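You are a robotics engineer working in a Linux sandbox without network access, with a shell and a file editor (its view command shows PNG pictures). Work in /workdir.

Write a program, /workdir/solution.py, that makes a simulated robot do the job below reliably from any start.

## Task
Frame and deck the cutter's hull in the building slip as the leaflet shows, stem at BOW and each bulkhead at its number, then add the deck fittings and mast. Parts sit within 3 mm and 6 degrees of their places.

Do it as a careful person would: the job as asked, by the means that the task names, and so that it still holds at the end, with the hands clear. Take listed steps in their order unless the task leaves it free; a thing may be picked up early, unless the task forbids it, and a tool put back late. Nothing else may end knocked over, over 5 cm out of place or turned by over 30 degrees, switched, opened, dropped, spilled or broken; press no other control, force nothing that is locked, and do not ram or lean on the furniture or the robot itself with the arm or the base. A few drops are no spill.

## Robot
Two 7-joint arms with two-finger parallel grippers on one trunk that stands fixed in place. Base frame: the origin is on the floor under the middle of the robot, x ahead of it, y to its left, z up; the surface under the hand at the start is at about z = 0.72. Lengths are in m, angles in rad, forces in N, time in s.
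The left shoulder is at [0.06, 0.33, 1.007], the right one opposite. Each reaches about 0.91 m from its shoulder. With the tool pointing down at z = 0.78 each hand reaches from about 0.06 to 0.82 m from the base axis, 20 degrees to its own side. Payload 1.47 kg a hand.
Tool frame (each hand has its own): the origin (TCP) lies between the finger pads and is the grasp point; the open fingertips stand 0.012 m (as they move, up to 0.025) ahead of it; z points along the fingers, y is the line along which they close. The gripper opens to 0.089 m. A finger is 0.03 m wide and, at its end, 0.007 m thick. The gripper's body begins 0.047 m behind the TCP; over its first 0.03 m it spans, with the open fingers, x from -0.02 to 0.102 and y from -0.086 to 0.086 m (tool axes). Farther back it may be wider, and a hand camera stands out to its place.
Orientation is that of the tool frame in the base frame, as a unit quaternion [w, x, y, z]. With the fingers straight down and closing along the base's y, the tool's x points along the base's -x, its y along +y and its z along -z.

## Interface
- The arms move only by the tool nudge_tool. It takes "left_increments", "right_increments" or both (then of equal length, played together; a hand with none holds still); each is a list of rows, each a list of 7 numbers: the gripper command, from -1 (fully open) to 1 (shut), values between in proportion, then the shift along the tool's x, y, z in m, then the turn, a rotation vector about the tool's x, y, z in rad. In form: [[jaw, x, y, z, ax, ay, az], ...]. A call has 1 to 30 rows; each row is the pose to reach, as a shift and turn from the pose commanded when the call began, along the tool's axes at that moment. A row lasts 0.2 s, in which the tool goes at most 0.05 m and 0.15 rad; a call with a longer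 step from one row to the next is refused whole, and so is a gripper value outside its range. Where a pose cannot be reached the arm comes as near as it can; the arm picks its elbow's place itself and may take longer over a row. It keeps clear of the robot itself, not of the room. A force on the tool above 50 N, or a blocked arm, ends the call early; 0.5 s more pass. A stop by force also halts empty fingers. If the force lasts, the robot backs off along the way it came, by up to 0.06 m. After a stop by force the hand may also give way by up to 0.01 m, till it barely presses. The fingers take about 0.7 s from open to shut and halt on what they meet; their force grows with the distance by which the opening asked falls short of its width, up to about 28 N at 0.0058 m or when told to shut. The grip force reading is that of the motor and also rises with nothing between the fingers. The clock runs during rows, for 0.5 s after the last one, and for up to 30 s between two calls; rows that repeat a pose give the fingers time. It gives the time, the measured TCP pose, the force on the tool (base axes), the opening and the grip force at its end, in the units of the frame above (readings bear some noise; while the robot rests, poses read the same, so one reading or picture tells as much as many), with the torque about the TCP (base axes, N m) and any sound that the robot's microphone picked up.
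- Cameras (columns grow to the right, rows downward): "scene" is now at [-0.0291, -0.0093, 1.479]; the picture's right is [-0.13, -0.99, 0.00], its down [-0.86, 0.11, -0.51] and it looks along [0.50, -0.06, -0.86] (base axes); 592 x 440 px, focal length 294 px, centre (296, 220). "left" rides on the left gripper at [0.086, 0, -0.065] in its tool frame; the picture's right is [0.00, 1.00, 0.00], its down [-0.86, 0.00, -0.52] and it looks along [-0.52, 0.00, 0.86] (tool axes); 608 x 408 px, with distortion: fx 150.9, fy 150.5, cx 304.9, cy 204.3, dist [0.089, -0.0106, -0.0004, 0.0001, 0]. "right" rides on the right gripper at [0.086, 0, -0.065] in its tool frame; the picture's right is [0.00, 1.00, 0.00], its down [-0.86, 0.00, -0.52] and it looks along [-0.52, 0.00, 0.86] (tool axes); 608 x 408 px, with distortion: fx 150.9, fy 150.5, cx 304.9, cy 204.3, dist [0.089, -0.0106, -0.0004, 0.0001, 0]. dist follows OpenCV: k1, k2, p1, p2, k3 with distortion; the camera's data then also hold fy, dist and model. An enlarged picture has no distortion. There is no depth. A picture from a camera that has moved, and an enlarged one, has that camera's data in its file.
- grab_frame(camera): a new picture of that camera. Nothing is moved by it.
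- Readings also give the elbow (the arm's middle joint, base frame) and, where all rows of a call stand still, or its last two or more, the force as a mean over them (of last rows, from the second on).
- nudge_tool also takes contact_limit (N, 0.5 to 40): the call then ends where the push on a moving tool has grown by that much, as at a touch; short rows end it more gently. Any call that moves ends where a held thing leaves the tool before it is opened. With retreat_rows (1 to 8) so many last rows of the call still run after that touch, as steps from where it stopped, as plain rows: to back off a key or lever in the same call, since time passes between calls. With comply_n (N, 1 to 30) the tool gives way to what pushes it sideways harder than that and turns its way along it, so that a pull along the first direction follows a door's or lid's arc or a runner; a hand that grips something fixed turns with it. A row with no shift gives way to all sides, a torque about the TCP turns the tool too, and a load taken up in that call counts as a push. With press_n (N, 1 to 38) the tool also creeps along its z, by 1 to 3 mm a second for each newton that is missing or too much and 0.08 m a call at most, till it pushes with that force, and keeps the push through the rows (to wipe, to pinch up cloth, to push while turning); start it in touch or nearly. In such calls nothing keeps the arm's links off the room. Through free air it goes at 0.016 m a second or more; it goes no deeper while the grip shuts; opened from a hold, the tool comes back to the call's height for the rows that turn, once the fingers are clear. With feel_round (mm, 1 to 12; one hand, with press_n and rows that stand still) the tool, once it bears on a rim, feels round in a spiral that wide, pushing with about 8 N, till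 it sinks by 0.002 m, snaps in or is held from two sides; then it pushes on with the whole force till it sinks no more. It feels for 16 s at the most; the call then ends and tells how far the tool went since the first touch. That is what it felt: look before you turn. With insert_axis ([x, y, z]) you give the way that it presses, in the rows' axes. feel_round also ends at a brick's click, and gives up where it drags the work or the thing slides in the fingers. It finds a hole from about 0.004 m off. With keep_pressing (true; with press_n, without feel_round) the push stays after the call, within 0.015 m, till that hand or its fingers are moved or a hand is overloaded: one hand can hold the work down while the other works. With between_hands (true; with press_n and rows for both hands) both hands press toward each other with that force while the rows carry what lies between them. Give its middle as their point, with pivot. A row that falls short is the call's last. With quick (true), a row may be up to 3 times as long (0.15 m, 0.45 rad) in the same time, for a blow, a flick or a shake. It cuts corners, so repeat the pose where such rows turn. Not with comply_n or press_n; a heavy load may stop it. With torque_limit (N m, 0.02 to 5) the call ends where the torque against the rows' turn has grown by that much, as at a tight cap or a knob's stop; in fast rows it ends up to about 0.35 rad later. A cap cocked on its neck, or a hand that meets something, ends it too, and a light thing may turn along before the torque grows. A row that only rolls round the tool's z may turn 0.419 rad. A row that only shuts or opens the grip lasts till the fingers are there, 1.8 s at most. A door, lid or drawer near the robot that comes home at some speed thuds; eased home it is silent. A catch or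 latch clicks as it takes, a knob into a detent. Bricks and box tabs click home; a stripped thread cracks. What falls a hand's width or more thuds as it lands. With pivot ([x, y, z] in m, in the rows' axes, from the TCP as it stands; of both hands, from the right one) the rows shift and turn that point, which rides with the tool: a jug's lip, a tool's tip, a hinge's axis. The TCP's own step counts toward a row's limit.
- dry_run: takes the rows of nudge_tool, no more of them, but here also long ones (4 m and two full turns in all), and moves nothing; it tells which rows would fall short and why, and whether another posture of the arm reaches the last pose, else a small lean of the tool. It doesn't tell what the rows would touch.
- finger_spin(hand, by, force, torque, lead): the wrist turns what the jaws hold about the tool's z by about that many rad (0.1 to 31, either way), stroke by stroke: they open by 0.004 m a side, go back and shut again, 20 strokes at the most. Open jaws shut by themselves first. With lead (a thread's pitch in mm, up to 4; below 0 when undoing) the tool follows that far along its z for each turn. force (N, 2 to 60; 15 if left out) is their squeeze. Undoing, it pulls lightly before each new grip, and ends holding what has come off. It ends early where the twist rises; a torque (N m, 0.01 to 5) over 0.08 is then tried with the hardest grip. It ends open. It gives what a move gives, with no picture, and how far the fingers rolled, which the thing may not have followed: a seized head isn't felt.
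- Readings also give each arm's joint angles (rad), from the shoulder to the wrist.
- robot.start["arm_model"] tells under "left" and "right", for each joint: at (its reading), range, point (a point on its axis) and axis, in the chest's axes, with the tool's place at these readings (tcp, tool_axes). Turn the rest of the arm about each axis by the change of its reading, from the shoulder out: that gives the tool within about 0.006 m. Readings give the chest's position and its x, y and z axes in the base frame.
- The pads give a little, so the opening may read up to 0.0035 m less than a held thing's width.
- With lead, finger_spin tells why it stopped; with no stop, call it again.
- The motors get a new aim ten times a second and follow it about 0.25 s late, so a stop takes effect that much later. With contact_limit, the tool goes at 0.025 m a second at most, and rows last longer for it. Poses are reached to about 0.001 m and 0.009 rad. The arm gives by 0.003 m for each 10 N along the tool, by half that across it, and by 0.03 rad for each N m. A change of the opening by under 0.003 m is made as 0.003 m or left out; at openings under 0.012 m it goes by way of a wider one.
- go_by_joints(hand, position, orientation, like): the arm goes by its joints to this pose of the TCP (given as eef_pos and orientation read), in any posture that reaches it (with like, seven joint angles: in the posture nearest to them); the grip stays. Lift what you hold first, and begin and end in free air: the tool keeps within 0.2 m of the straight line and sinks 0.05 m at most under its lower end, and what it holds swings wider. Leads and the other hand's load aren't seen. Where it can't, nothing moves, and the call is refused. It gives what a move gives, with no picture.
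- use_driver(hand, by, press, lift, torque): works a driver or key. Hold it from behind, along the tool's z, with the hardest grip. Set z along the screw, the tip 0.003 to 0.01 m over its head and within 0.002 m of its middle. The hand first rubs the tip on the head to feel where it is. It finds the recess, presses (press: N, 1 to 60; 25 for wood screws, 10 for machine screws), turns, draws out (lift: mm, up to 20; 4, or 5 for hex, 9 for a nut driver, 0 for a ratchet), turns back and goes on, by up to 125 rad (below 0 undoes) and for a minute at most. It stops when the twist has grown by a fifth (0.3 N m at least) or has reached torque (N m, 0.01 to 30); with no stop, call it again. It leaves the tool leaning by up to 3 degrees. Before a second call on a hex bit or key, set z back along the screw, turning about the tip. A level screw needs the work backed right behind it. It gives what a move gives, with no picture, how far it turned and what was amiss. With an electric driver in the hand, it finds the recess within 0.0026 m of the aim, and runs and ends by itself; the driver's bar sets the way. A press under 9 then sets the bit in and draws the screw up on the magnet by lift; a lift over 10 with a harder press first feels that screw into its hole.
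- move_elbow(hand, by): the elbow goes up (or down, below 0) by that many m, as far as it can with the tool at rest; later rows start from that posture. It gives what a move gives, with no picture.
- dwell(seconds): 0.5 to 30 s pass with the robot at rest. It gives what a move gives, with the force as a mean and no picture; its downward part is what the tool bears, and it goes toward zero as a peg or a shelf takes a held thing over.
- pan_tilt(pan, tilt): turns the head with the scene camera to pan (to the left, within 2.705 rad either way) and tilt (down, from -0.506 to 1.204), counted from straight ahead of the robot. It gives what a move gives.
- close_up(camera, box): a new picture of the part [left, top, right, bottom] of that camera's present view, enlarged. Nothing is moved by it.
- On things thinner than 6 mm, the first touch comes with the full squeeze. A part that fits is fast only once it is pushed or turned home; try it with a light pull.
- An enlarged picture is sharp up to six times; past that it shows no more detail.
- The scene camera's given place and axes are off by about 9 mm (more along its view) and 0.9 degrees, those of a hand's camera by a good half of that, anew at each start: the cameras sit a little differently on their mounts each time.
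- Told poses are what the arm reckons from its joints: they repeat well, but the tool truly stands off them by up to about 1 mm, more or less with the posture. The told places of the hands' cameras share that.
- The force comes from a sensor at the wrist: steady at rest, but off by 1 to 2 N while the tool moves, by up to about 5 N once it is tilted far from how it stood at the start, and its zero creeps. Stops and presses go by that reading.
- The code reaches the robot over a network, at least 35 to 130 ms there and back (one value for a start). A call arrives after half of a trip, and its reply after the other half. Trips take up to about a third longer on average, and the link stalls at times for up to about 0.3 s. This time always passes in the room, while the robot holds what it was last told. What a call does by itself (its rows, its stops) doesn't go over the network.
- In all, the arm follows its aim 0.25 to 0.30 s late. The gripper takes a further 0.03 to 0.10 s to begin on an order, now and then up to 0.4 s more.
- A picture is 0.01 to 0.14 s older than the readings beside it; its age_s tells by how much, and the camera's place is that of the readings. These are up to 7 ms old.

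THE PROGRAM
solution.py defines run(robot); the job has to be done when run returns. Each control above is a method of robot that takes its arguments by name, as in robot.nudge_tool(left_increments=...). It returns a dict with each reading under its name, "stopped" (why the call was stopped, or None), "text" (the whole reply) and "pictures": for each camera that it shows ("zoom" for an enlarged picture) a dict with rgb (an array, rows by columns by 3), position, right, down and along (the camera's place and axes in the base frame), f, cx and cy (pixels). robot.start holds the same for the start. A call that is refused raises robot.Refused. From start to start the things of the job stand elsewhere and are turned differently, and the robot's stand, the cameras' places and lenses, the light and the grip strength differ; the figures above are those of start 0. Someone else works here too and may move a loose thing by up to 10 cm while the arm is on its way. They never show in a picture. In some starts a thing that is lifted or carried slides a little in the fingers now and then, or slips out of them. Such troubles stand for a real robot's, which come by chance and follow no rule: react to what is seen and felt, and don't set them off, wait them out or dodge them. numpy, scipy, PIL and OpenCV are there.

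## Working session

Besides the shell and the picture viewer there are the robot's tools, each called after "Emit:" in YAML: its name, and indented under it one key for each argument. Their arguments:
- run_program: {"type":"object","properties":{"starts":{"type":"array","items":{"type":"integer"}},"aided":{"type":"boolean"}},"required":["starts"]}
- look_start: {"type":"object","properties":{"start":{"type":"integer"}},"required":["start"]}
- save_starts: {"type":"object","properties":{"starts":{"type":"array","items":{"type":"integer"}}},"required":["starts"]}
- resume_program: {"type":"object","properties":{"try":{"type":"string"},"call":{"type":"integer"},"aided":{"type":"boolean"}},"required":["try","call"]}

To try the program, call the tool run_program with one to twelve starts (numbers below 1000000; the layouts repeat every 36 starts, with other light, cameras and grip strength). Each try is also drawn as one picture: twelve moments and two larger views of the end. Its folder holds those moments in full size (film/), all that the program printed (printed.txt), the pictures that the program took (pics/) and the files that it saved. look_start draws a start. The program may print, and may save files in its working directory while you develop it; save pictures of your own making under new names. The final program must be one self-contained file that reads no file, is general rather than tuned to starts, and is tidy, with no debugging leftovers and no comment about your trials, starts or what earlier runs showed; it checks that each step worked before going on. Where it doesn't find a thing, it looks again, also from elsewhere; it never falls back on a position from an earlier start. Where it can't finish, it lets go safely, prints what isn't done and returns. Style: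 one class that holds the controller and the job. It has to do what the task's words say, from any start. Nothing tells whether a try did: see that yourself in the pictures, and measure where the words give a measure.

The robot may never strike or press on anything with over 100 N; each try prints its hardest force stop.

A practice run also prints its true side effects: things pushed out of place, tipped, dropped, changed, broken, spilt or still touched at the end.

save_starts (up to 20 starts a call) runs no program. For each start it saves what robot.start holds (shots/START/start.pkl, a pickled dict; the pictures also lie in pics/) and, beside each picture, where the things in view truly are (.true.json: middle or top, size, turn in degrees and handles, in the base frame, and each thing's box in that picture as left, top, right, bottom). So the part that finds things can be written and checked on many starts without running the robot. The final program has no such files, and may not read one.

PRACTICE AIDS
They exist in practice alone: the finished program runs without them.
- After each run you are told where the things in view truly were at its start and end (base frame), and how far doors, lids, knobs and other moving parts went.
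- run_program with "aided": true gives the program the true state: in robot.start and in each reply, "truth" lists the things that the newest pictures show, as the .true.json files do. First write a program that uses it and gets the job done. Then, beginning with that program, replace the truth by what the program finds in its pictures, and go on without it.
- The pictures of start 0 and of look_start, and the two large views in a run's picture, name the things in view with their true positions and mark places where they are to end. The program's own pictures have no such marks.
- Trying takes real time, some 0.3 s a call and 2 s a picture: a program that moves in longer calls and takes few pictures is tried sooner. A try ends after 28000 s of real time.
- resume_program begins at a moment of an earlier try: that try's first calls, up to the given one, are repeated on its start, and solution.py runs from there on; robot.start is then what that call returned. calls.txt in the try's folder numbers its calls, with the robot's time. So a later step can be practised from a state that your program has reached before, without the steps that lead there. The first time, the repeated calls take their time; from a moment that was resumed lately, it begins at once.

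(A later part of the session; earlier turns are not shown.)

```bash
cd /workdir; cat src/a_geom.py src/b_kit.py
```

```text
from types import SimpleNamespace

import cv2
import numpy as np
from scipy.optimize import least_squares
from scipy.spatial.transform import Rotation

MM = 0.001
DEG = np.pi / 180
UP = np.array([0.0, 0.0, 1.0])


# ---------------------------------------------------------------- poses

def pose(position=(0, 0, 0), rotation=None):
    T = np.eye(4)
    T[:3, 3] = position
    if rotation is not None:
        T[:3, :3] = rotation
    return T


def shift(x=0.0, y=0.0, z=0.0):
    return pose((x, y, z))


def turn(x=0.0, y=0.0, z=0.0):
    return pose(rotation=Rotation.from_rotvec([x, y, z]).as_matrix())


def from_vector(v):
    """The pose with shift v[:3] and rotation vector v[3:]."""
    return shift(*v[:3]) @ turn(*v[3:])


def to_vector(T):
    return np.r_[T[:3, 3], Rotation.from_matrix(T[:3, :3]).as_rotvec()]


def inv(T):
    return pose(-T[:3, :3].T @ T[:3, 3], T[:3, :3].T)


def apply(T, points):
    return np.asarray(points) @ T[:3, :3].T + T[:3, 3]


def adjoint(T):
    """Carries a small shift and turn from the axes of a pose into the axes that it is given in."""
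    R = T[:3, :3]
    return np.block([[R, np.cross(T[:3, 3], R.T).T], [np.zeros((3, 3)), R]])


def unit(v):
    return v / np.maximum(np.linalg.norm(v, axis=-1, keepdims=True), 1e-12)


def yaw_of(T):
    return np.arctan2(T[1, 0] - T[0, 1], T[0, 0] + T[1, 1])


def gap(A, B):
    """Distance and angle between two poses."""
    v = to_vector(inv(A) @ B)
    return np.linalg.norm(v[:3]), np.linalg.norm(v[3:])


# ---------------------------------------------------------------- solid models (given in mm)

PLANES = {"x": (1, 2, 0), "y": (0, 2, 1), "z": (0, 1, 2)}
CELL = 0.25
COLOURS = [None, "white", "pane", "ply", "red", "yellow"]


def rectangle(u0, u1, v0, v1):
    return [(u0, v0), (u1, v0), (u1, v1), (u0, v1)]


def circle(u, v, radius, corners=20):
    angles = np.arange(corners) * 2 * np.pi / corners
    return list(zip(u + radius * np.cos(angles), v + radius * np.sin(angles)))


def mirrored(half):
    """A whole outline from the half of it on the positive side of its first coordinate."""
    return list(half) + [(-u, v) for u, v in reversed(half) if u > 0]


def prism(axis, outline, low, high, colour=None, rim=None, holes=(), edges=True, flare=1.0):
    """An outline with holes, drawn out along an axis and wider by flare at the low end.
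    Its sides have the colour rim."""
    loops = []
    for k, loop in enumerate([outline, *holes]):
        loop = np.array(loop, float)
        area = np.sum(loop[:, 0] * np.roll(loop[:, 1], -1) - loop[:, 1] * np.roll(loop[:, 0], -1))
        loops.append(loop if (area > 0) == (k == 0) else loop[::-1])
    corner = np.r_[loops[0].min(0), low]
    far = np.r_[loops[0].max(0), high]
    mask = np.zeros(np.ceil((far - corner)[1::-1] / CELL).astype(int) + 1, np.uint8)
    cv2.fillPoly(mask, [np.round((loop - corner[:2]) / CELL).astype(np.int32) for loop in loops], 1)
    mask = cv2.erode(mask, np.ones((3, 3)), borderValue=0)
    return SimpleNamespace(axes=np.eye(3)[list(PLANES[axis])], loops=loops, corner=corner, far=far,
                           mask=mask, colour=colour, rim=rim or colour, edges=edges, flare=flare)


def box(x0, x1, y0, y1, z0, z1, colour=None, **more):
    return prism("z", rectangle(x0, x1, y0, y1), z0, z1, colour, **more)


def prism_edges(solid):
    """Rows of: both ends, and the normal and breadth of the two faces that meet there."""
    rows = []
    low, high = solid.corner[2], solid.far[2]
    for loop in solid.loops:
        along = np.roll(loop, -1, 0) - loop
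        length = np.linalg.norm(along, axis=1)
        normal = np.c_[unit(along)[:, ::-1] * (1, -1), np.zeros(len(loop))]
        for k, (a, b) in enumerate(zip(loop, loop + along)):
            rows.append([(*a * solid.flare, low), (*b * solid.flare, low), -UP, normal[k], 50, high - low])
            rows.append([(*a, high), (*b, high), UP, normal[k], 50, high - low])
            rows.append([(*a * solid.flare, low), (*a, high), normal[k - 1], normal[k], length[k - 1], length[k]])
    return [np.r_[(np.array(row[:4]) @ solid.axes).ravel(), row[4:]] for row in rows]


def prism_skin(solid):
    """Points about a millimetre apart all over a prism, and the index of the colour of each."""
    low, high = solid.corner[2], solid.far[2]
    face = np.argwhere(solid.mask[2::4, 2::4])[:, ::-1] + 0.5 + solid.corner[:2]
    rim = np.vstack([np.linspace(a, b, int(np.linalg.norm(b - a)) + 2)
                     for loop in solid.loops for a, b in zip(loop, np.roll(loop, -1, 0))])
    layers = [(face, low, solid.colour), (face, high, solid.colour)]
    layers += [(rim, level, solid.rim) for level in np.linspace(low + 0.6, high - 0.6, int(high - low) + 1)]
    return np.vstack([np.c_[np.c_[flat, np.full(len(flat), level)] @ solid.axes * MM,
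                            np.full(len(flat), COLOURS.index(colour) - 1)] for flat, level, colour in layers])


def model(solids, marks=()):
    """A part made of prisms and of printed patches, each given as (corners, normal, colour)."""
    rows = [row for solid in solids if solid.edges for row in prism_edges(solid)]
    skin = np.vstack([prism_skin(solid) for solid in solids])
    for corners, normal, colour in marks:
        rows += [np.r_[a, b, normal, normal, 50, 50] for a, b in zip(corners, np.roll(corners, -1, 0))]
        within = np.abs(skin[:, :3] / MM - corners.mean(0)) < np.ptp(corners, axis=0) / 2 + (0, 0, 1)
        skin[within.all(1), 3] = COLOURS.index(colour) - 1
    rows = np.array(rows)
    length = np.linalg.norm(rows[:, 3:6] - rows[:, :3], axis=1)
    count = np.where(length < 0.6, 0, np.ceil(np.minimum(length / 1.5, 2.2 * np.sqrt(length)))).astype(int)
    edge = np.repeat(np.arange(len(rows)), count)
    fraction = np.concatenate([(np.arange(n) + 0.75) / (n + 0.5) for n in count])
    start, end = rows[edge, :3], rows[edge, 3:6]
    normals = rows[edge, 6:12].reshape(-1, 2, 3)
    bend = np.sum(normals[:, 0] * normals[:, 1], 1)
    points = (start + (end - start) * fraction[:, None]) * MM
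    corners = np.vstack([np.c_[s.loops[0], np.full(len(s.loops[0]), w)] @ s.axes
                         for s in solids for w in (s.corner[2], s.far[2])]) * MM
    return SimpleNamespace(solids=solids, marks=marks, points=points, tangents=unit(end - start),
                           normals=normals, breadths=rows[edge, 12:] * MM, corners=corners,
                           rounded=(bend > 0.85) & (bend < 0.99999), rows=rows, edge=edge, fraction=fraction,
                           skin=skin[:, :3], hues=skin[:, 3].astype(int))


def hidden(points, eye, bodies):
    """Which points lie in, or from the eye behind, one of the bodies, given as (model, pose)."""
    result = np.zeros(len(points), bool)
    steps = np.linspace(0.02, 0.98, 14)[:, None, None]
    for shape, T in bodies:
        local, local_eye = apply(inv(T), points) / MM, apply(inv(T), eye) / MM
        for solid in shape.solids:
            start = local @ solid.axes.T
            ray = solid.axes @ local_eye - start
            ray[np.abs(ray) < 1e-9] = 1e-9
            inset = min(0.2, (solid.far[2] - solid.corner[2]) / 4)
            a, b = (solid.corner + inset - start) / ray, (solid.far - inset - start) / ray
            enter = np.maximum(np.minimum(a, b).max(1), 0)
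            leave = np.minimum(np.maximum(a, b).min(1), 1)
            k = np.flatnonzero((enter < leave) & ~result)
            if len(k):
                t = enter[k, None] + steps * (leave - enter)[k, None]
                cell = np.round((start[k, :2] + t * ray[k, :2] - solid.corner[:2]) / CELL).astype(int)
                result[k] = solid.mask[cell[..., 1], cell[..., 0]].any(0)
    return result


# ---------------------------------------------------------------- the kit (mm; x to the bow, z up)

SLOTS = {number: 198.0 - 38 * number for number in range(1, 10)}
SECTIONS = {1: (62, 1.7), 2: (84, 2.03), 3: (100, 2.42), 4: (110, 2.89), 5: (114, 3.27),
            6: (106, 2.59), 7: (96, 2.08), 8: (88, 1.63), 9: (76, 1.38)}  # beam and fullness
TRANSOM_SLOT = -170.0
SHEER = 70.0
DECK = 75.0
MAST_AT = 65.0
TABLE = 0.72
MAT = TABLE + 0.009


def slip_model():
    rail = [(2.75, 0), (17.9, 0), (17.9, 2), (7.05, 2), (7.05, 13.4), (4.25, 13.4), (2.75, 10.3)]
    solids = [box(-197, 213, -44.9, 44.9, -13.5, 0, "white"),
              prism("y", [(180.5, 0), (190, 0), (190, 9), (183, 9), (180.5, 5.8)], -7, 7),
              prism("y", [(-180.5, 0), (-188, 0), (-188, 13.2), (-183, 13.2), (-180.5, 10)], -7, 7)]
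    for side in (1, -1):
        solids.append(prism("x", [(side * y, z) for y, z in rail], -175, 175))
        solids += [prism("z", circle(x, side * 13, 2.85, 12), 2, 3.4) for x in (-163, -49, 65, 141)]
    return model(solids)


def notch(middle, half, top, floor, chamfer):
    """The corners of a slot with a chamfered mouth, from its positive side to its negative one."""
    lip = top - np.sign(top - floor) * chamfer
    return [(middle + half + chamfer, top), (middle + half, lip), (middle + half, floor),
            (middle - half, floor), (middle - half, lip), (middle - half - chamfer, top)]


def keel_model():
    outline = [(-180, SHEER), (-180, 0), (180, 0), (180, 11), (190, 22.2), (202, 48.2), (206, 82), (197, 82),
               (197, SHEER)]
    for x in [*SLOTS.values(), TRANSOM_SLOT]:
        outline += notch(x, 2.77, SHEER, 44, 1.2)
    step = rectangle(MAST_AT - 5.35, MAST_AT + 5.35, -5.35, 5.35)
    return model([prism("y", outline, -2.5, 2.5, "ply", "red"),
                  box(MAST_AT - 9, MAST_AT + 9, -9, 9, 36.2, SHEER, "red", holes=[step]),
                  *[prism("z", circle(x, 0, 2), SHEER, 78, edges=False) for x in (-158, -44, -19, 180)]])


def frame_model(beam, fullness, colour="ply", notched=True):
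    """A bulkhead or the transom. Its origin is the middle of its top edge."""
    depths = np.array([54, 52, 49, 45, 40, 34, 27, 19, 10, 0])
    side = 8 + (beam / 2 - 8) * (1 - (depths / 54) ** fullness) ** 0.85
    half = [(0, -26), (2.85, -26), (2.85, -52.8), (4.05, -54), *zip(side, -depths)]
    half += notch(20, 3.3, 0, -10.1, 1) if notched else []
    return model([prism("x", mirrored(half), -2.5, 2.5, colour, "red")])


def deck_model(stations, holes, openings):
    """A deck from its half breadths, round holes and openings. Its origin is on the middle of its top."""
    middle = (stations[0][0] + stations[-1][0]) / 2
    outline = [(x - middle, y) for y, x in mirrored([(y, x) for x, y in stations])]
    loops = [circle(x - middle, 0, radius, 16) for x, radius in holes]
    loops += [rectangle(x - middle - a, x - middle + a, -b, b) for x, a, b in openings]
    return model([prism("z", outline, -5, 0, "ply", "red", holes=loops)])


def aft_deck_model():
    return deck_model([(-173, 33), (-144, 38), (-106, 44), (-68, 48.3), (-30.3, 53)], [(-158, 2.25), (-44, 2.25)],
                      [(-120, 14.15, 13.15), (-72, 17.15, 16.15)])


def fore_deck_model():
    return deck_model([(-29.7, 53), (8, 57), (46, 55), (84, 50), (122, 42), (160, 31), (180, 19.2), (194.2, 6)],
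                      [(-19, 2.25), (180, 2.25), (MAST_AT, 5.4)], [(14, 22.15, 19.15), (132, 8.15, 20.15)])


def block(half_length, half_breadth, low, high, colour=None):
    return box(-half_length, half_length, -half_breadth, half_breadth, low, high, colour)


def plug(half_length, half_breadth):
    """The chamfered foot of a fitting."""
    outline = rectangle(-half_length, half_length, -half_breadth, half_breadth)
    return [prism("z", outline, -3.7, 0, "ply"),
            prism("z", outline, -4.7, -3.7, "ply", flare=1 - 1 / np.array([half_length, half_breadth]))]


def windlass_model():
    return model([*plug(8, 20), block(10.9, 22.9, 0, 2.9, "red"),
                  box(-4.9, 4.9, 17, 22.9, 2.9, 21.8, "red"), box(-4.9, 4.9, -22.9, -17, 2.9, 21.8, "red"),
                  prism("y", circle(0, 13, 6, 8), -17, 17, "red", edges=False)])


def grating_model():
    holes = [np.c_[rectangle(x - 1.4, x + 1.4, y - 1.4, y + 1.4), np.full(4, 11.2)]
             for x in range(-18, 19, 6) for y in range(-15, 16, 6)]
    return model([*plug(22, 19), block(24.8, 21.8, 0, 9.6), block(23, 20, 9.6, 11.2, "yellow")],
                 [(corners, UP, "yellow") for corners in holes])


def companion_model():
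    return model([*plug(17, 16), block(19.8, 18.75, 0, 17.2, "red"), block(20.85, 19.85, 17.2, 19.2, "red")])


def skylight_model():
    panes = [np.array(rectangle(x - 4.1, x + 4.1, side * 3, side * 13.4)) for x in (-10, 0, 10) for side in (1, -1)]
    return model([*plug(14, 13), prism("x", mirrored([(0, 17.15), (16, 11.05), (16, 0)]), -17, 17, "white")],
                 [(np.c_[pane, 17.2 - 0.381 * np.abs(pane[:, 1])],
                   unit(np.array([0, 0.381 * np.sign(pane[0, 1]), 1])), "pane") for pane in panes])


def stringer_model():
    return model([block(165, 3, -10, 0, "red")])


def mast_model():
    return model([prism("z", circle(0, 0, 4.25), 0, 136, "yellow", flare=1.2), prism("z", circle(0, 0, 4.1), 136, 157.5)])


# ---------------------------------------------------------------- the robot's build

SHOULDERS = {"left": np.array([0.06, 0.33, 1.007]), "right": np.array([0.06, -0.33, 1.007])}
OPEN = 0.0887
CEILING = 1.06
MOUNT = pose((0.086, 0, -0.065), Rotation.from_matrix([[0, -0.8564, -0.5163], [1, 0, 0],
                                                       [0, -0.5163, 0.8564]]).as_matrix())


def fingertip(opening):
    """How far the fingertips stand ahead of the TCP: they swing on 55 mm links."""
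    return np.sqrt(0.055 ** 2 - (0.0355 - (OPEN - opening) / 2) ** 2) - 0.030


def fingers_model(opening):
    inner, tip = opening / 2 / MM + 0.2, fingertip(opening) / MM + 1.5
    outline = [(inner, tip), (inner + 9, tip), (inner + 22, tip - 40), (inner + 50, -50), (inner, -50)]
    return model([prism("x", [(side * y, z) for y, z in outline], -17, 17) for side in (1, -1)])


def pointing_down(position, azimuth):
    """The tool pose with the fingers straight down and the hand's camera toward an azimuth."""
    return pose(position) @ turn(z=azimuth) @ turn(x=np.pi)


def azimuth_of(T):
    return np.arctan2(T[1, 0] + T[0, 1], T[0, 0] - T[1, 1])


def wrap(angle):
    return (angle + np.pi) % (2 * np.pi) - np.pi


def heading(hand, position):
    return np.arctan2(*(position - SHOULDERS[hand])[1::-1])


def wrist_turn(hand, T):
    """The last joint's angle from the middle of its range, with the elbow up."""
    return wrap(azimuth_of(T) - heading(hand, T[:3, 3]))


def stretch(hand, T):
    """The distance from shoulder to wrist at a tool pose."""
    shoulder = apply(inv(T), SHOULDERS[hand])
    return np.hypot(np.hypot(*shoulder[:2]) - 0.076, shoulder[2] + 0.247)


def ease(hand, T):
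    """The room (m) that an arm has left to its limits at a tool pose; below 0 it cannot get there."""
    span = stretch(hand, T)
    return min(0.645 - span, span - 0.11, 0.15 * (2.85 - abs(wrist_turn(hand, T))))


def within_reach(hand, T):
    """A tool pose, shifted toward or away from the shoulder as far as the arm needs."""
    outward = unit((T[:3, 3] - SHOULDERS[hand]) * (1, 1, 0))
    for _ in range(60):
        span = stretch(hand, T)
        if 0.17 < span < 0.625:
            break
        T = pose(0.01 * np.sign(0.4 - span) * outward) @ T
    return T


def parking(hand):
    return pointing_down((0.36, 1.4 * SHOULDERS[hand][1], 1.03), 0)


def raised(T, height):
    return shift(z=height) @ T


def backed_off(T, distance):
    """A tool pose moved upward in the plane of its pads."""
    return pose(distance * unit(UP - T[2, 1] * T[:3, 1])) @ T


def lowest_of_hand(T, opening):
    y, z = opening / 2 + 0.007, fingertip(opening)
    corners = [(0.015, y, z), (-0.015, y, z), (0.022, y + 0.035, -0.047), (-0.022, y + 0.035, -0.047),
               (0.108, 0.035, -0.047), (-0.055, 0.055, -0.11), (-0.065, 0.065, -0.27)]
    return apply(T, np.r_[corners, np.multiply(corners, (1, -1, 1))])[:, 2].min()


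def room(T, opening, points):
    """How far, up to 0.03 m, the nearest of some points is from a hand."""
    points = points[points[:, 2] > lowest_of_hand(T, opening) - 0.03]
    x, y, z = apply(inv(T), points).T
    back, out = fingertip(opening) - z, np.abs(y) - opening / 2
    finger = np.max([np.abs(x) - 0.015, -out, out - 0.007 - 0.3 * np.maximum(back, 0), -back], 0)
    links = np.max([np.abs(x) - 0.022, out - 0.042, z + 0.047], 0)
    camera = np.max([np.abs(x - 0.054) - 0.054, np.abs(y) - 0.035, z + 0.047], 0)
    wrist = np.maximum(np.hypot(x, y) - 0.065, z + 0.09)
    return np.min([finger, links, camera, wrist], initial=0.03)


# ---------------------------------------------------------------- the parts and how to hold them

def holds(centre, azimuth, width, gape, depths, leans=(0,), cost=0.0):
    """Ways to hold a part at a point (mm), with the hand's camera toward an azimuth (degrees) or opposite.
    The fingers come wider than the part by gape, and their tips go past the point by one of the depths."""
    centre = np.multiply(centre, MM)
    return [SimpleNamespace(pose=pointing_down(centre, (azimuth + flip) * DEG) @ turn(y=lean * DEG)
                            @ shift(z=depth * MM - fingertip(width * MM)),
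                            centre=centre, width=width * MM, opening=(width + gape) * MM, cost=cost + 0.4 * rank,
                            family=(*centre, azimuth))
            for flip in (0, 180) for lean in leans for rank, depth in enumerate(depths)]


def new_part(name, shape, place, base, ways, rest, entry, caught, lift=30, twins=2, pads=((0, 0, 0),), kind=None):
    """A part of the kit (mm). It goes to a place in the hull, on a base part. Rest is its height over the mat as it
    comes, and lift how far to raise it from there. It goes in from entry above its place, and cannot miss any
    more from caught above it. It looks alike in so many twins about its z, and may be pressed on its pads."""
    return SimpleNamespace(name=name, kind=kind or name, shape=shape, place=pose(np.multiply(place, MM)), base=base,
                           holds=ways, rest=rest * MM, entry=entry * MM, caught=caught * MM, lift=lift * MM,
                           twins=[turn(z=2 * np.pi * k / twins) for k in range(twins)], pads=np.multiply(pads, MM),
                           pose=None, sure=False, done=False, racked=kind != "fitting", setbacks=[])


def kit(slip):
    """The parts in the leaflet's order."""
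    keel = new_part("keel", keel_model(), (0, 0, 0), slip, holds((10, 0, 58), 0, 5, 20, (16,), (0, -15, 15)),
                    rest=0, entry=20, caught=6, lift=40, twins=1, pads=[(-125, 0, SHEER), (140, 0, SHEER)])
    frames = [(f"bulkhead {number}", frame_model(*SECTIONS[number]), x) for number, x in SLOTS.items()]
    frames.append(("transom", frame_model(66, 1.15, "red", notched=False), TRANSOM_SLOT))
    parts = [keel]
    for name, shape, x in frames:
        ways = [way for y in (26, -26) for way in holds((0, y, -8), 90, 5, 11, (12, 6), (0, -15, 15, -30, 30))]
        parts.append(new_part(name, shape, (x, 0, SHEER), keel, ways, rest=54, entry=60, caught=20, lift=60,
                              kind="frame"))
    shape = stringer_model()
    for name, y in (("port stringer", 20), ("starboard stringer", -20)):
        parts.append(new_part(name, shape, (-2.3, y, SHEER), keel, holds((-8.7, 0, -3), 0, 6, 8, (3,)),
                              rest=18, entry=15, caught=7, pads=[(x - 8.7, 0, 0) for x in (-133, -57, 19, 95, 171)],
                              kind="stringer"))
    aft = new_part("aft deck", aft_deck_model(), (-101.65, 0, DECK), keel,
                   [way for y in (32.9, -32.9) for way in holds((29.65, y, -2), 0, 33.5, 7, (2,))],
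                   rest=17, entry=14, caught=3, twins=1, pads=[(-42, 0, 0), (4, 0, 0)], kind="deck")
    fore = new_part("fore deck", fore_deck_model(), (82.25, 0, DECK), keel,
                    [way for y in (38.1, -38.1) for way in holds((-68.25, y, -2), 0, 37.85, 8, (2,))],
                    rest=17, entry=14, caught=3, twins=1, pads=[(-35, 0, 0), (15, 0, 0), (78, 0, 0)], kind="deck")
    parts += [aft, fore]
    leans = range(-165, 166, 15)
    for name, shape, x, deck, middle, top, breadth, length in (
            ("windlass", windlass_model(), 132, fore, 12, 21.8, 45.8, 14),
            ("grating", grating_model(), 14, fore, 11, 11.2, 43.6, 49.6),
            ("skylight", skylight_model(), -120, aft, 11, 17.1, 32, 34),
            ("companion", companion_model(), -72, aft, 15, 19.2, 39.7, 41.7)):
        ways = holds((0, 0, middle), 0, breadth, 14, (8, 5, 2), leans)
        ways += holds((0, 0, middle), 90, length, 14, (8, 5, 2), leans, cost=2.0 if name == "windlass" else 0.3)
        parts.append(new_part(name, shape, (x, 0, DECK), deck, ways, rest=4.7, entry=10, caught=2.5,
                              pads=[(0, 0, top)], kind="fitting"))
    ways = [way for azimuth in range(0, 180, 45) for way in holds((0, 0, 147), azimuth, 8.2, 16, (9,), (0, -15, 15))]
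    parts.append(new_part("mast", mast_model(), (MAST_AT, 0, 40), fore, ways, rest=1.5, entry=42, caught=20,
                          lift=35, twins=8, pads=[(0, 0, 157.5)]))
    return parts


def attitudes(part):
    """The ways in which a part may come to rest, each with the height of its origin over the mat."""
    ways = [(np.eye(4), part.rest)]
    if part.kind == "fitting":
        turns = [(tilt * np.cos(a), tilt * np.sin(a)) for tilt in (20, 38) for a in np.arange(4) * np.pi / 4]
        for x, y in [*turns, (0, 100), (90, 0), (180, 0)]:
            attitude = turn(x * DEG, y * DEG)
            ways.append((attitude, -apply(attitude, part.shape.corners)[:, 2].min() - 0.006))
    return ways


def tilt_of(T):
    return np.arccos(np.clip(T[2, 2], -1, 1))


def nearest_twin(part, T, like):
    return min((T @ twin for twin in part.twins), key=lambda other: gap(other, like)[1])
```

```bash
cd /workdir; cat src/c_vision.py src/c_with_scan.py
```

```text
# ---------------------------------------------------------------- fitting models to pictures

def project(view, points):
    """Pixels and depths of points of the base frame."""
    local = apply(inv(view.camera), points)
    depth = np.maximum(local[..., 2], 1e-4)
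    return view.f * local[..., :2] / depth[..., None] + view.centre, depth


def in_picture(view, pixels, margin):
    size = np.array(view.image.shape[1::-1])
    return np.all((pixels >= margin) & (pixels <= size - 1 - margin), axis=-1)


def visible_edges(view, shape, T, others, most=700):
    """Indices of the edge points of a model that show as a clean line in a view."""
    eye = view.camera[:3, 3]
    points = apply(T, shape.points)
    pixels, depth = project(view, points)
    sight = unit(apply(inv(T), eye) - shape.points)
    facing = np.einsum("nkd,nd->nk", shape.normals, sight)
    breadth = facing * shape.breadths * (view.f / depth)[:, None]
    front = breadth > 0.7
    sliver = (front & (breadth < 3.0)).any(1)
    outline = (facing[:, 0] > 0) != (facing[:, 1] > 0)
    lengthwise = np.abs(np.sum(shape.tangents * sight, 1)) > 0.96
    keep = np.where(shape.rounded, outline, front.any(1) & ~sliver) & ~lengthwise
    index = np.flatnonzero(keep & in_picture(view, pixels, 4) & (depth > 0.02))
    index = index[~hidden(points[index], eye, [(shape, T), *others, *view.fingers])]
    if len(index) > most:
        index = index[np.linspace(0, len(index) - 1, most).astype(int)]
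    return index


def edge_profiles(view, shape, T, index, reach):
    """For edge points: the edge strength across each, out to reach (m), and how many
    pixels the point goes across for each unit of a small shift and turn of the model."""
    local = shape.points[index]
    points = apply(T, local)
    pixels, depth = project(view, points)
    along = unit(project(view, points + 1e-4 * shape.tangents[index] @ T[:3, :3].T)[0] - pixels)
    across = along[:, ::-1] * (1, -1)
    slope = np.c_[across * view.f, -np.sum(across * (pixels - view.centre), 1)] / depth[:, None]
    slope = slope @ view.camera[:3, :3].T @ T[:3, :3]
    radius = int(np.clip(reach * view.f / np.median(depth), 4, 70))
    offsets = np.arange(-radius - 1, radius + 2)[None, :, None]
    colours = 0
    for slide in (-1.5, 0, 1.5):
        grid = ((pixels + slide * along)[:, None] + offsets * across[:, None]).astype(np.float32)
        colours = colours + cv2.remap(view.image, grid, None, cv2.INTER_LINEAR,
                                      borderMode=cv2.BORDER_REPLICATE) / 3
    strength = np.linalg.norm(colours[:, 2:] - colours[:, :-2], axis=2) / 2
    return strength, np.c_[slope, np.cross(local, slope)], radius


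def edge_peaks(strength, radius, keep=6):
    """Places (pixels from the middle) and weights of the strongest edges in each profile."""
    before, middle, after = strength[:, :-2], strength[:, 1:-1], strength[:, 2:]
    height = np.where((middle >= before) & (middle > after), middle, 0)
    fine = 0.5 * (before - after) / np.minimum(before - 2 * middle + after, -1e-9)
    order = np.argsort(-height, axis=1)[:, :keep]
    place = order + 1 - radius + np.clip(np.take_along_axis(fine, order, 1), -0.5, 0.5)
    return place, edge_weight(np.take_along_axis(height, order, 1))


def edge_weight(strength):
    return strength ** 2 / (strength ** 2 + 0.022 ** 2)


def sway(shape, spread):
    """How far a model's corners go at most with each column of a spread."""
    moves = spread[:3].T[:, None] + np.cross(spread[3:].T[:, None], shape.corners)
    return np.linalg.norm(moves, axis=2).max(1)


def search(views, shape, T, spread, others):
    """A few different poses near T, within about 2.5 times the spread, whose edges lie well on the pictures'."""
    reach = 2.5 * np.linalg.norm(sway(shape, spread))
    tables = []
    for view in views:
        index = visible_edges(view, shape, T, others, 500 // len(views) + 100)
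        if len(index) > 5:
            strength, slope, radius = edge_profiles(view, shape, T, index, reach)
            weight = edge_weight(strength).astype(np.float32)
            tables.append((weight - cv2.blur(weight, (21, 1)), slope @ spread, radius))
    if not tables:
        return [T]
    slopes = np.vstack([table[1] for table in tables])
    metric = slopes.T @ slopes / len(slopes)
    random = np.random.default_rng(0)
    trials = np.r_[np.zeros((1, 6)), random.normal(size=(3000, 6)) * random.uniform(0.3, 1.6, (3000, 1))]
    for blur, keep in ((2.5, 30), (1.8, 20), (1.2, 10), (0.8, 3)):
        score = -0.002 * np.sum(trials ** 2, 1)
        for weight, slope, radius in tables:
            soft = cv2.GaussianBlur(weight, (0, 0), blur, sigmaY=0.01) * np.sqrt(blur)
            column = np.clip(np.round(trials @ slope.T + radius), 0, 2 * radius).astype(int)
            score = score + soft[np.arange(len(soft)), column].sum(1) / len(slopes)
        trials, leaders = trials[np.argsort(-score)], []
        while len(trials) and len(leaders) < keep:
            leaders.append(trials[0])
            apart = trials - trials[0]
            trials = trials[np.sum(apart @ metric * apart, 1) > 2.0]
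        jitter = random.normal(size=(1200, 6)) * blur / 7 * random.random((1200, 1))
        trials = np.r_[leaders, np.resize(leaders, (1200, 6)) + jitter]
    return [T @ from_vector(spread @ leader) for leader in leaders]


def refine(views, shape, T, guess, spread, others):
    """Draw a model's edges onto the nearest edges of the pictures. Gives the pose, its
    covariance, and the share of the model's edge points that lie on an edge."""
    prior = np.linalg.inv(spread @ spread.T)
    for widths in ((2.2, 1.8, 1.5), (1.8, 1.4, 1.1), (1.1, 0.9, 0.7, 0.7)):
        places, weights, slopes = [], [], []
        for view in views:
            index = visible_edges(view, shape, T, others)
            if len(index) > 5:
                strength, slope, radius = edge_profiles(view, shape, T, index, 0)
                place, weight = edge_peaks(strength, radius)
                places.append(place), weights.append(weight), slopes.append(slope)
        if not places:
            return SimpleNamespace(pose=guess, covariance=spread @ spread.T, share=0.0, count=0)
        place, weight, slope = map(np.concatenate, (places, weights, slopes))
        step, strayed = np.zeros(6), to_vector(inv(guess) @ T)
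        for width in widths:
            miss = place - (slope @ step)[:, None]
            claim = weight * np.exp(-0.5 * (miss / width) ** 2)
            claim /= claim.sum(1, keepdims=True) + 0.25
            trust = min(1.0, 60 / len(slope)) / (0.6 * width) ** 2
            information = trust * (slope.T * claim.sum(1)) @ slope + prior
            pull = trust * slope.T @ np.sum(claim * miss, 1) - prior @ (strayed + step)
            step = step + np.linalg.solve(information, pull)
        T = T @ from_vector(step)
    miss = place - (slope @ step)[:, None]
    share = np.mean(np.max(weight * (np.abs(miss) < 1.0), 1))
    return SimpleNamespace(pose=T, covariance=np.linalg.inv(information), share=share, count=len(slope))


def shrunk(view, factor):
    image = cv2.resize(view.image, None, fx=1 / factor, fy=1 / factor, interpolation=cv2.INTER_AREA)
    return SimpleNamespace(**{**vars(view), "image": cv2.GaussianBlur(image, (0, 0), 0.5), "f": view.f / factor,
                              "centre": (view.centre + 0.5) / factor - 0.5})


def fit(views, shape, guess, doubt, others=(), pivot=np.eye(4)):
    """Fit a model's edges to pictures, in smaller copies first if the guess is loose. The doubt
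    tells how far off it may be, as shifts (mm) and turns (degrees) of a pivot on the model."""
    spread = adjoint(pivot) * np.multiply(doubt, [MM] * 3 + [DEG] * 3)
    scale = max(view.f / np.linalg.norm(view.camera[:3, 3] - guess[:3, 3]) for view in views)
    factor = min(4, int(scale * sway(shape, spread).max() / 3))
    if factor > 1:
        small, starts = [shrunk(view, factor) for view in views], []
        for T in search(small, shape, guess, spread, others):
            rough = refine(small, shape, T, guess, spread, others)
            wider = np.linalg.inv(4 * rough.covariance) + np.linalg.inv(spread @ spread.T)
            starts += search(views, shape, rough.pose, np.linalg.cholesky(np.linalg.inv(wider)), others)[:1]
    else:
        starts = search(views, shape, guess, spread, others)
    return best([refine(views, shape, T, guess, spread, others) for T in starts])


def best(fits):
    return max(fits, key=lambda found: found.share)


def make_view(picture, correction, fingers=()):
    axes = np.array([picture["right"], picture["down"], picture["along"]]).T
    told = pose(picture["position"], Rotation.from_matrix(axes).as_matrix())
    image = cv2.GaussianBlur(np.log(picture["rgb"].astype(np.float32) + 25), (0, 0), 0.7)
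    return SimpleNamespace(image=image, rgb=picture["rgb"], told=told, camera=told @ correction, f=picture["f"],
                           centre=np.array([picture["cx"], picture["cy"]]) - 0.5, fingers=fingers)


def solve_mount(views, fits):
    """How a hand's camera sits off its told place, from fits of one thing that rests level in
    its views. Gives that correction, the thing's pose and the worst miss in standard deviations."""
    seen = [inv(view.camera) @ found.pose for view, found in zip(views, fits)]
    scales = []
    for view, found in zip(views, fits):
        wobble = adjoint(inv(found.pose) @ view.tool) * ([0.0004] * 3 + [0.001] * 3)
        scales.append(np.linalg.inv(np.linalg.cholesky(9 * found.covariance + wobble @ wobble.T)))

    def thing(x):
        return pose(fits[0].pose[:3, 3] + x[6:9]) @ turn(z=yaw_of(fits[0].pose) + x[9])

    def misses(x):
        return np.array([scale @ to_vector(inv(thing(x)) @ view.told @ from_vector(x[:6]) @ T)
                         for view, T, scale in zip(views, seen, scales)])

    x = least_squares(lambda x: np.r_[misses(x).ravel(), x[:3] / 0.008, x[3:6] / 0.008], np.zeros(10),
                      loss="soft_l1", x_scale=0.001).x
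    return from_vector(x[:6]), thing(x), np.abs(misses(x)).max()


# ---------------------------------------------------------------- finding things by colour

# Ranges of redness, yellowness and brightness, counted from the mat's, and of darkness within
# a bright frame; then how soft their limits are.
ANY = (-9, 9)
HUES = {"white": ((0.08, 0.22), (-0.05, 0.12), (0.55, 9), ANY), "pane": ((-0.3, 0.2), (-0.2, 0.1), ANY, (0.5, 9)),
        "ply": ((0.31, 0.43), (0.10, 0.22), ANY, ANY), "red": ((0.52, 9), (-9, 0.15), ANY, ANY),
        "yellow": ((0.27, 0.5), (0.33, 9), ANY, ANY)}
SOFTNESS = (0.05, 0.06, 0.15, 0.15)


def tints(rgb):
    """Redness, yellowness and brightness of each pixel, on a logarithmic scale."""
    red, green, blue = np.log(cv2.GaussianBlur(rgb.astype(np.float32), (0, 0), 0.8) + 4).transpose(2, 0, 1)
    return np.dstack([red - green, red - blue - 1.7 * (red - green), (red + green + blue) / 3])


def mat_tint(rgb):
    """The tint of the mat, which is the least red thing in a wide picture."""
    tint = tints(rgb).reshape(-1, 3)
    tint = tint[tint[:, 2] > 3.5]
    return np.median(tint[tint[:, 0] < np.percentile(tint[:, 0], 20)], axis=0)


def colour_maps(view, mat):
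    """How well each pixel agrees with each of the kit's colours, from 0 to 1."""
    tint = tints(view.rgb) - mat
    size = 2 * int(0.006 * view.f / (view.camera[2, 3] - MAT)) + 3
    sunk = cv2.morphologyEx(tint[..., 2], cv2.MORPH_BLACKHAT, cv2.getStructuringElement(cv2.MORPH_ELLIPSE, (size, size)))
    tint = np.dstack([tint, sunk])
    misses = [(tint - np.clip(tint, *np.array(ranges).T)) / SOFTNESS for ranges in HUES.values()]
    return np.exp(-0.5 * np.sum(np.square(misses), -1)).astype(np.float32)


def blank(view, shape, T):
    """Take the pixels of a part that has been found out of a view's colour maps."""
    pixels = project(view, apply(T, shape.skin[::2]))[0]
    column, row = np.round(pixels[in_picture(view, pixels, 0)]).astype(int).T
    mask = np.zeros(view.maps.shape[1:], np.uint8)
    mask[row, column] = 1
    view.maps = view.maps * (1 - cv2.dilate(mask, np.ones((5, 5))))


def signature(shape, attitude):
    """For a part that rests in an attitude: points that show it from above and points beside
    it, each with the index of the colour that the former should have and the latter not."""
    random = np.random.default_rng(0)
    points = apply(attitude, shape.skin)
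    cells = np.round(points[:, :2] / 0.002).astype(int)
    cells -= cells.min(0) - 6
    tops = np.full(cells.max(0) + 7, -1.0)
    np.maximum.at(tops, tuple(cells.T), points[:, 2])
    free = (tops == -1).astype(np.uint8)
    away = cv2.distanceTransform(free, cv2.DIST_L2, 3) - cv2.distanceTransform(1 - free, cv2.DIST_L2, 3)
    shown = (points[:, 2] > tops[tuple(cells.T)] - 0.0005) & (shape.hues >= 0)
    shown = random.permutation(np.flatnonzero(shown if shown.any() else shape.hues >= 0))[:4000]
    ring = np.argwhere((away > 1.5) & (away < 3.5))
    side = np.round(np.arctan2(*np.gradient(away))[tuple(ring.T)] * 2 / np.pi).astype(int) % 4
    odds = 1 / np.bincount(side)[side]
    ring = (random.choice(ring, 100, p=odds / odds.sum()) - cells[0]) * 0.002 + points[0, :2]
    apart = np.linalg.norm(points[shown, :2] - ring[:, None], axis=2)
    nearest = shown[np.argmin(apart + random.uniform(0, 0.02, apart.shape), axis=1)]
    inside = np.c_[shown[:50], nearest[:50]].ravel()
    return (points[inside], shape.hues[inside]), (np.c_[ring, points[nearest, 2]], shape.hues[nearest])


def likeness(views, marks, places, count=100):
    """How much the views look like a signature at places (rows of x, y, z and yaw)."""
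    cos, sin = np.cos(places[:, 3:]), np.sin(places[:, 3:])
    means = []
    for points, colours in marks:
        x, y, z = points[:count].T
        world = np.dstack([cos * x - sin * y, sin * x + cos * y, 0 * cos + z]) + places[:, None, :3]
        total, weight = 0.003, 0.01
        for view in views:
            pixels = project(view, world)[0]
            seen = in_picture(view, pixels, 0)
            column, row = np.round(pixels * seen[..., None]).astype(int).transpose(2, 0, 1)
            steep = seen * unit(view.camera[:3, 3] - places[:, :3])[:, 2:] ** 6
            total, weight = total + steep * view.maps[colours[:count], row, column], weight + steep
        means.append(np.mean(total / weight, 1))
    return means[0] - means[1]


def scan(views, shape, attitude, height, most=20000, keep=4):
    """The poses, with their likeness, at which the views best show a part that rests in an
    attitude with its origin at a height."""
    random = np.random.default_rng(0)
    marks = signature(shape, attitude)
    points, colours = marks[0]
    colour = min(set(colours), key=lambda k: sum(view.maps[k].sum() for view in views) / np.sum(colours == k) ** 2)
    places = []
    for view in views:
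        odds = view.maps[colour].ravel().astype(float) ** 2 + 1e-9
        draws = int(np.clip(3 * odds.sum(), 30, most))
        row, column = np.divmod(random.choice(len(odds), draws, p=odds / odds.sum()), view.maps.shape[2])
        rays = np.c_[(np.c_[column, row] - view.centre) / view.f, np.ones(draws)] @ view.camera[:3, :3].T
        anchor, yaw = random.choice(points[colours == colour], draws), random.uniform(0, 2 * np.pi, draws)
        eye = view.camera[:3, 3]
        hits = eye + rays * ((height + anchor[:, 2] - eye[2]) / np.minimum(rays[:, 2], -0.1))[:, None]
        drawn = np.c_[hits - Rotation.from_rotvec(np.outer(yaw, UP)).apply(anchor), yaw]
        places.append(drawn[np.argsort(-likeness([view], marks, drawn, 16))[:draws // 60 + 10]])
    places = np.vstack(places)
    radius = np.linalg.norm(points[:, :2], axis=1).max() + 0.005
    for step in (0.012, 0.008, 0.004, 0.002, 0.001):
        score = likeness(views, marks, places)
        order, leaders = np.argsort(-score), []
        while len(order) and len(leaders) < 2 * keep:
            leaders.append(order[0])
            order = order[np.linalg.norm(places[order, :2] - places[order[0], :2], axis=1) > 0.02]
        found = [(score[k], pose(places[k, :3]) @ turn(z=places[k, 3]) @ attitude) for k in leaders[:keep]]
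        jitter = random.normal(size=(100 * len(leaders), 4)) * (step, step, 0, step / radius)
        places = np.r_[places[leaders], np.repeat(places[leaders], 100, 0) + jitter * random.random(jitter.shape) ** 2]
    return found


def beam_match(views, shape, T):
    """How sharply the red top edge of a frame ends where its model's does."""
    half = shape.corners[:, 1].max()
    points = apply(T, [(x, side * (half + step), 0) for step in (-0.0013, 0.0013) for side in (1, -1)
                       for x in (-0.001, 0.001)])
    total, weight = 0, 1e-9
    for view in views:
        pixels = project(view, points)[0]
        if in_picture(view, pixels, 1).all():
            colours = cv2.remap(view.image, pixels[None].astype(np.float32), None, cv2.INTER_LINEAR)[0]
            redness = colours[:, 0] - colours[:, 1]
            steep = 1.001 - abs(unit(view.camera[:3, 3] - T[:3, 3]) @ T[:3, 1])
            total, weight = total + steep ** 4 * (redness[:4].mean() - redness[4:].mean()), weight + steep ** 4
    return total / weight
```

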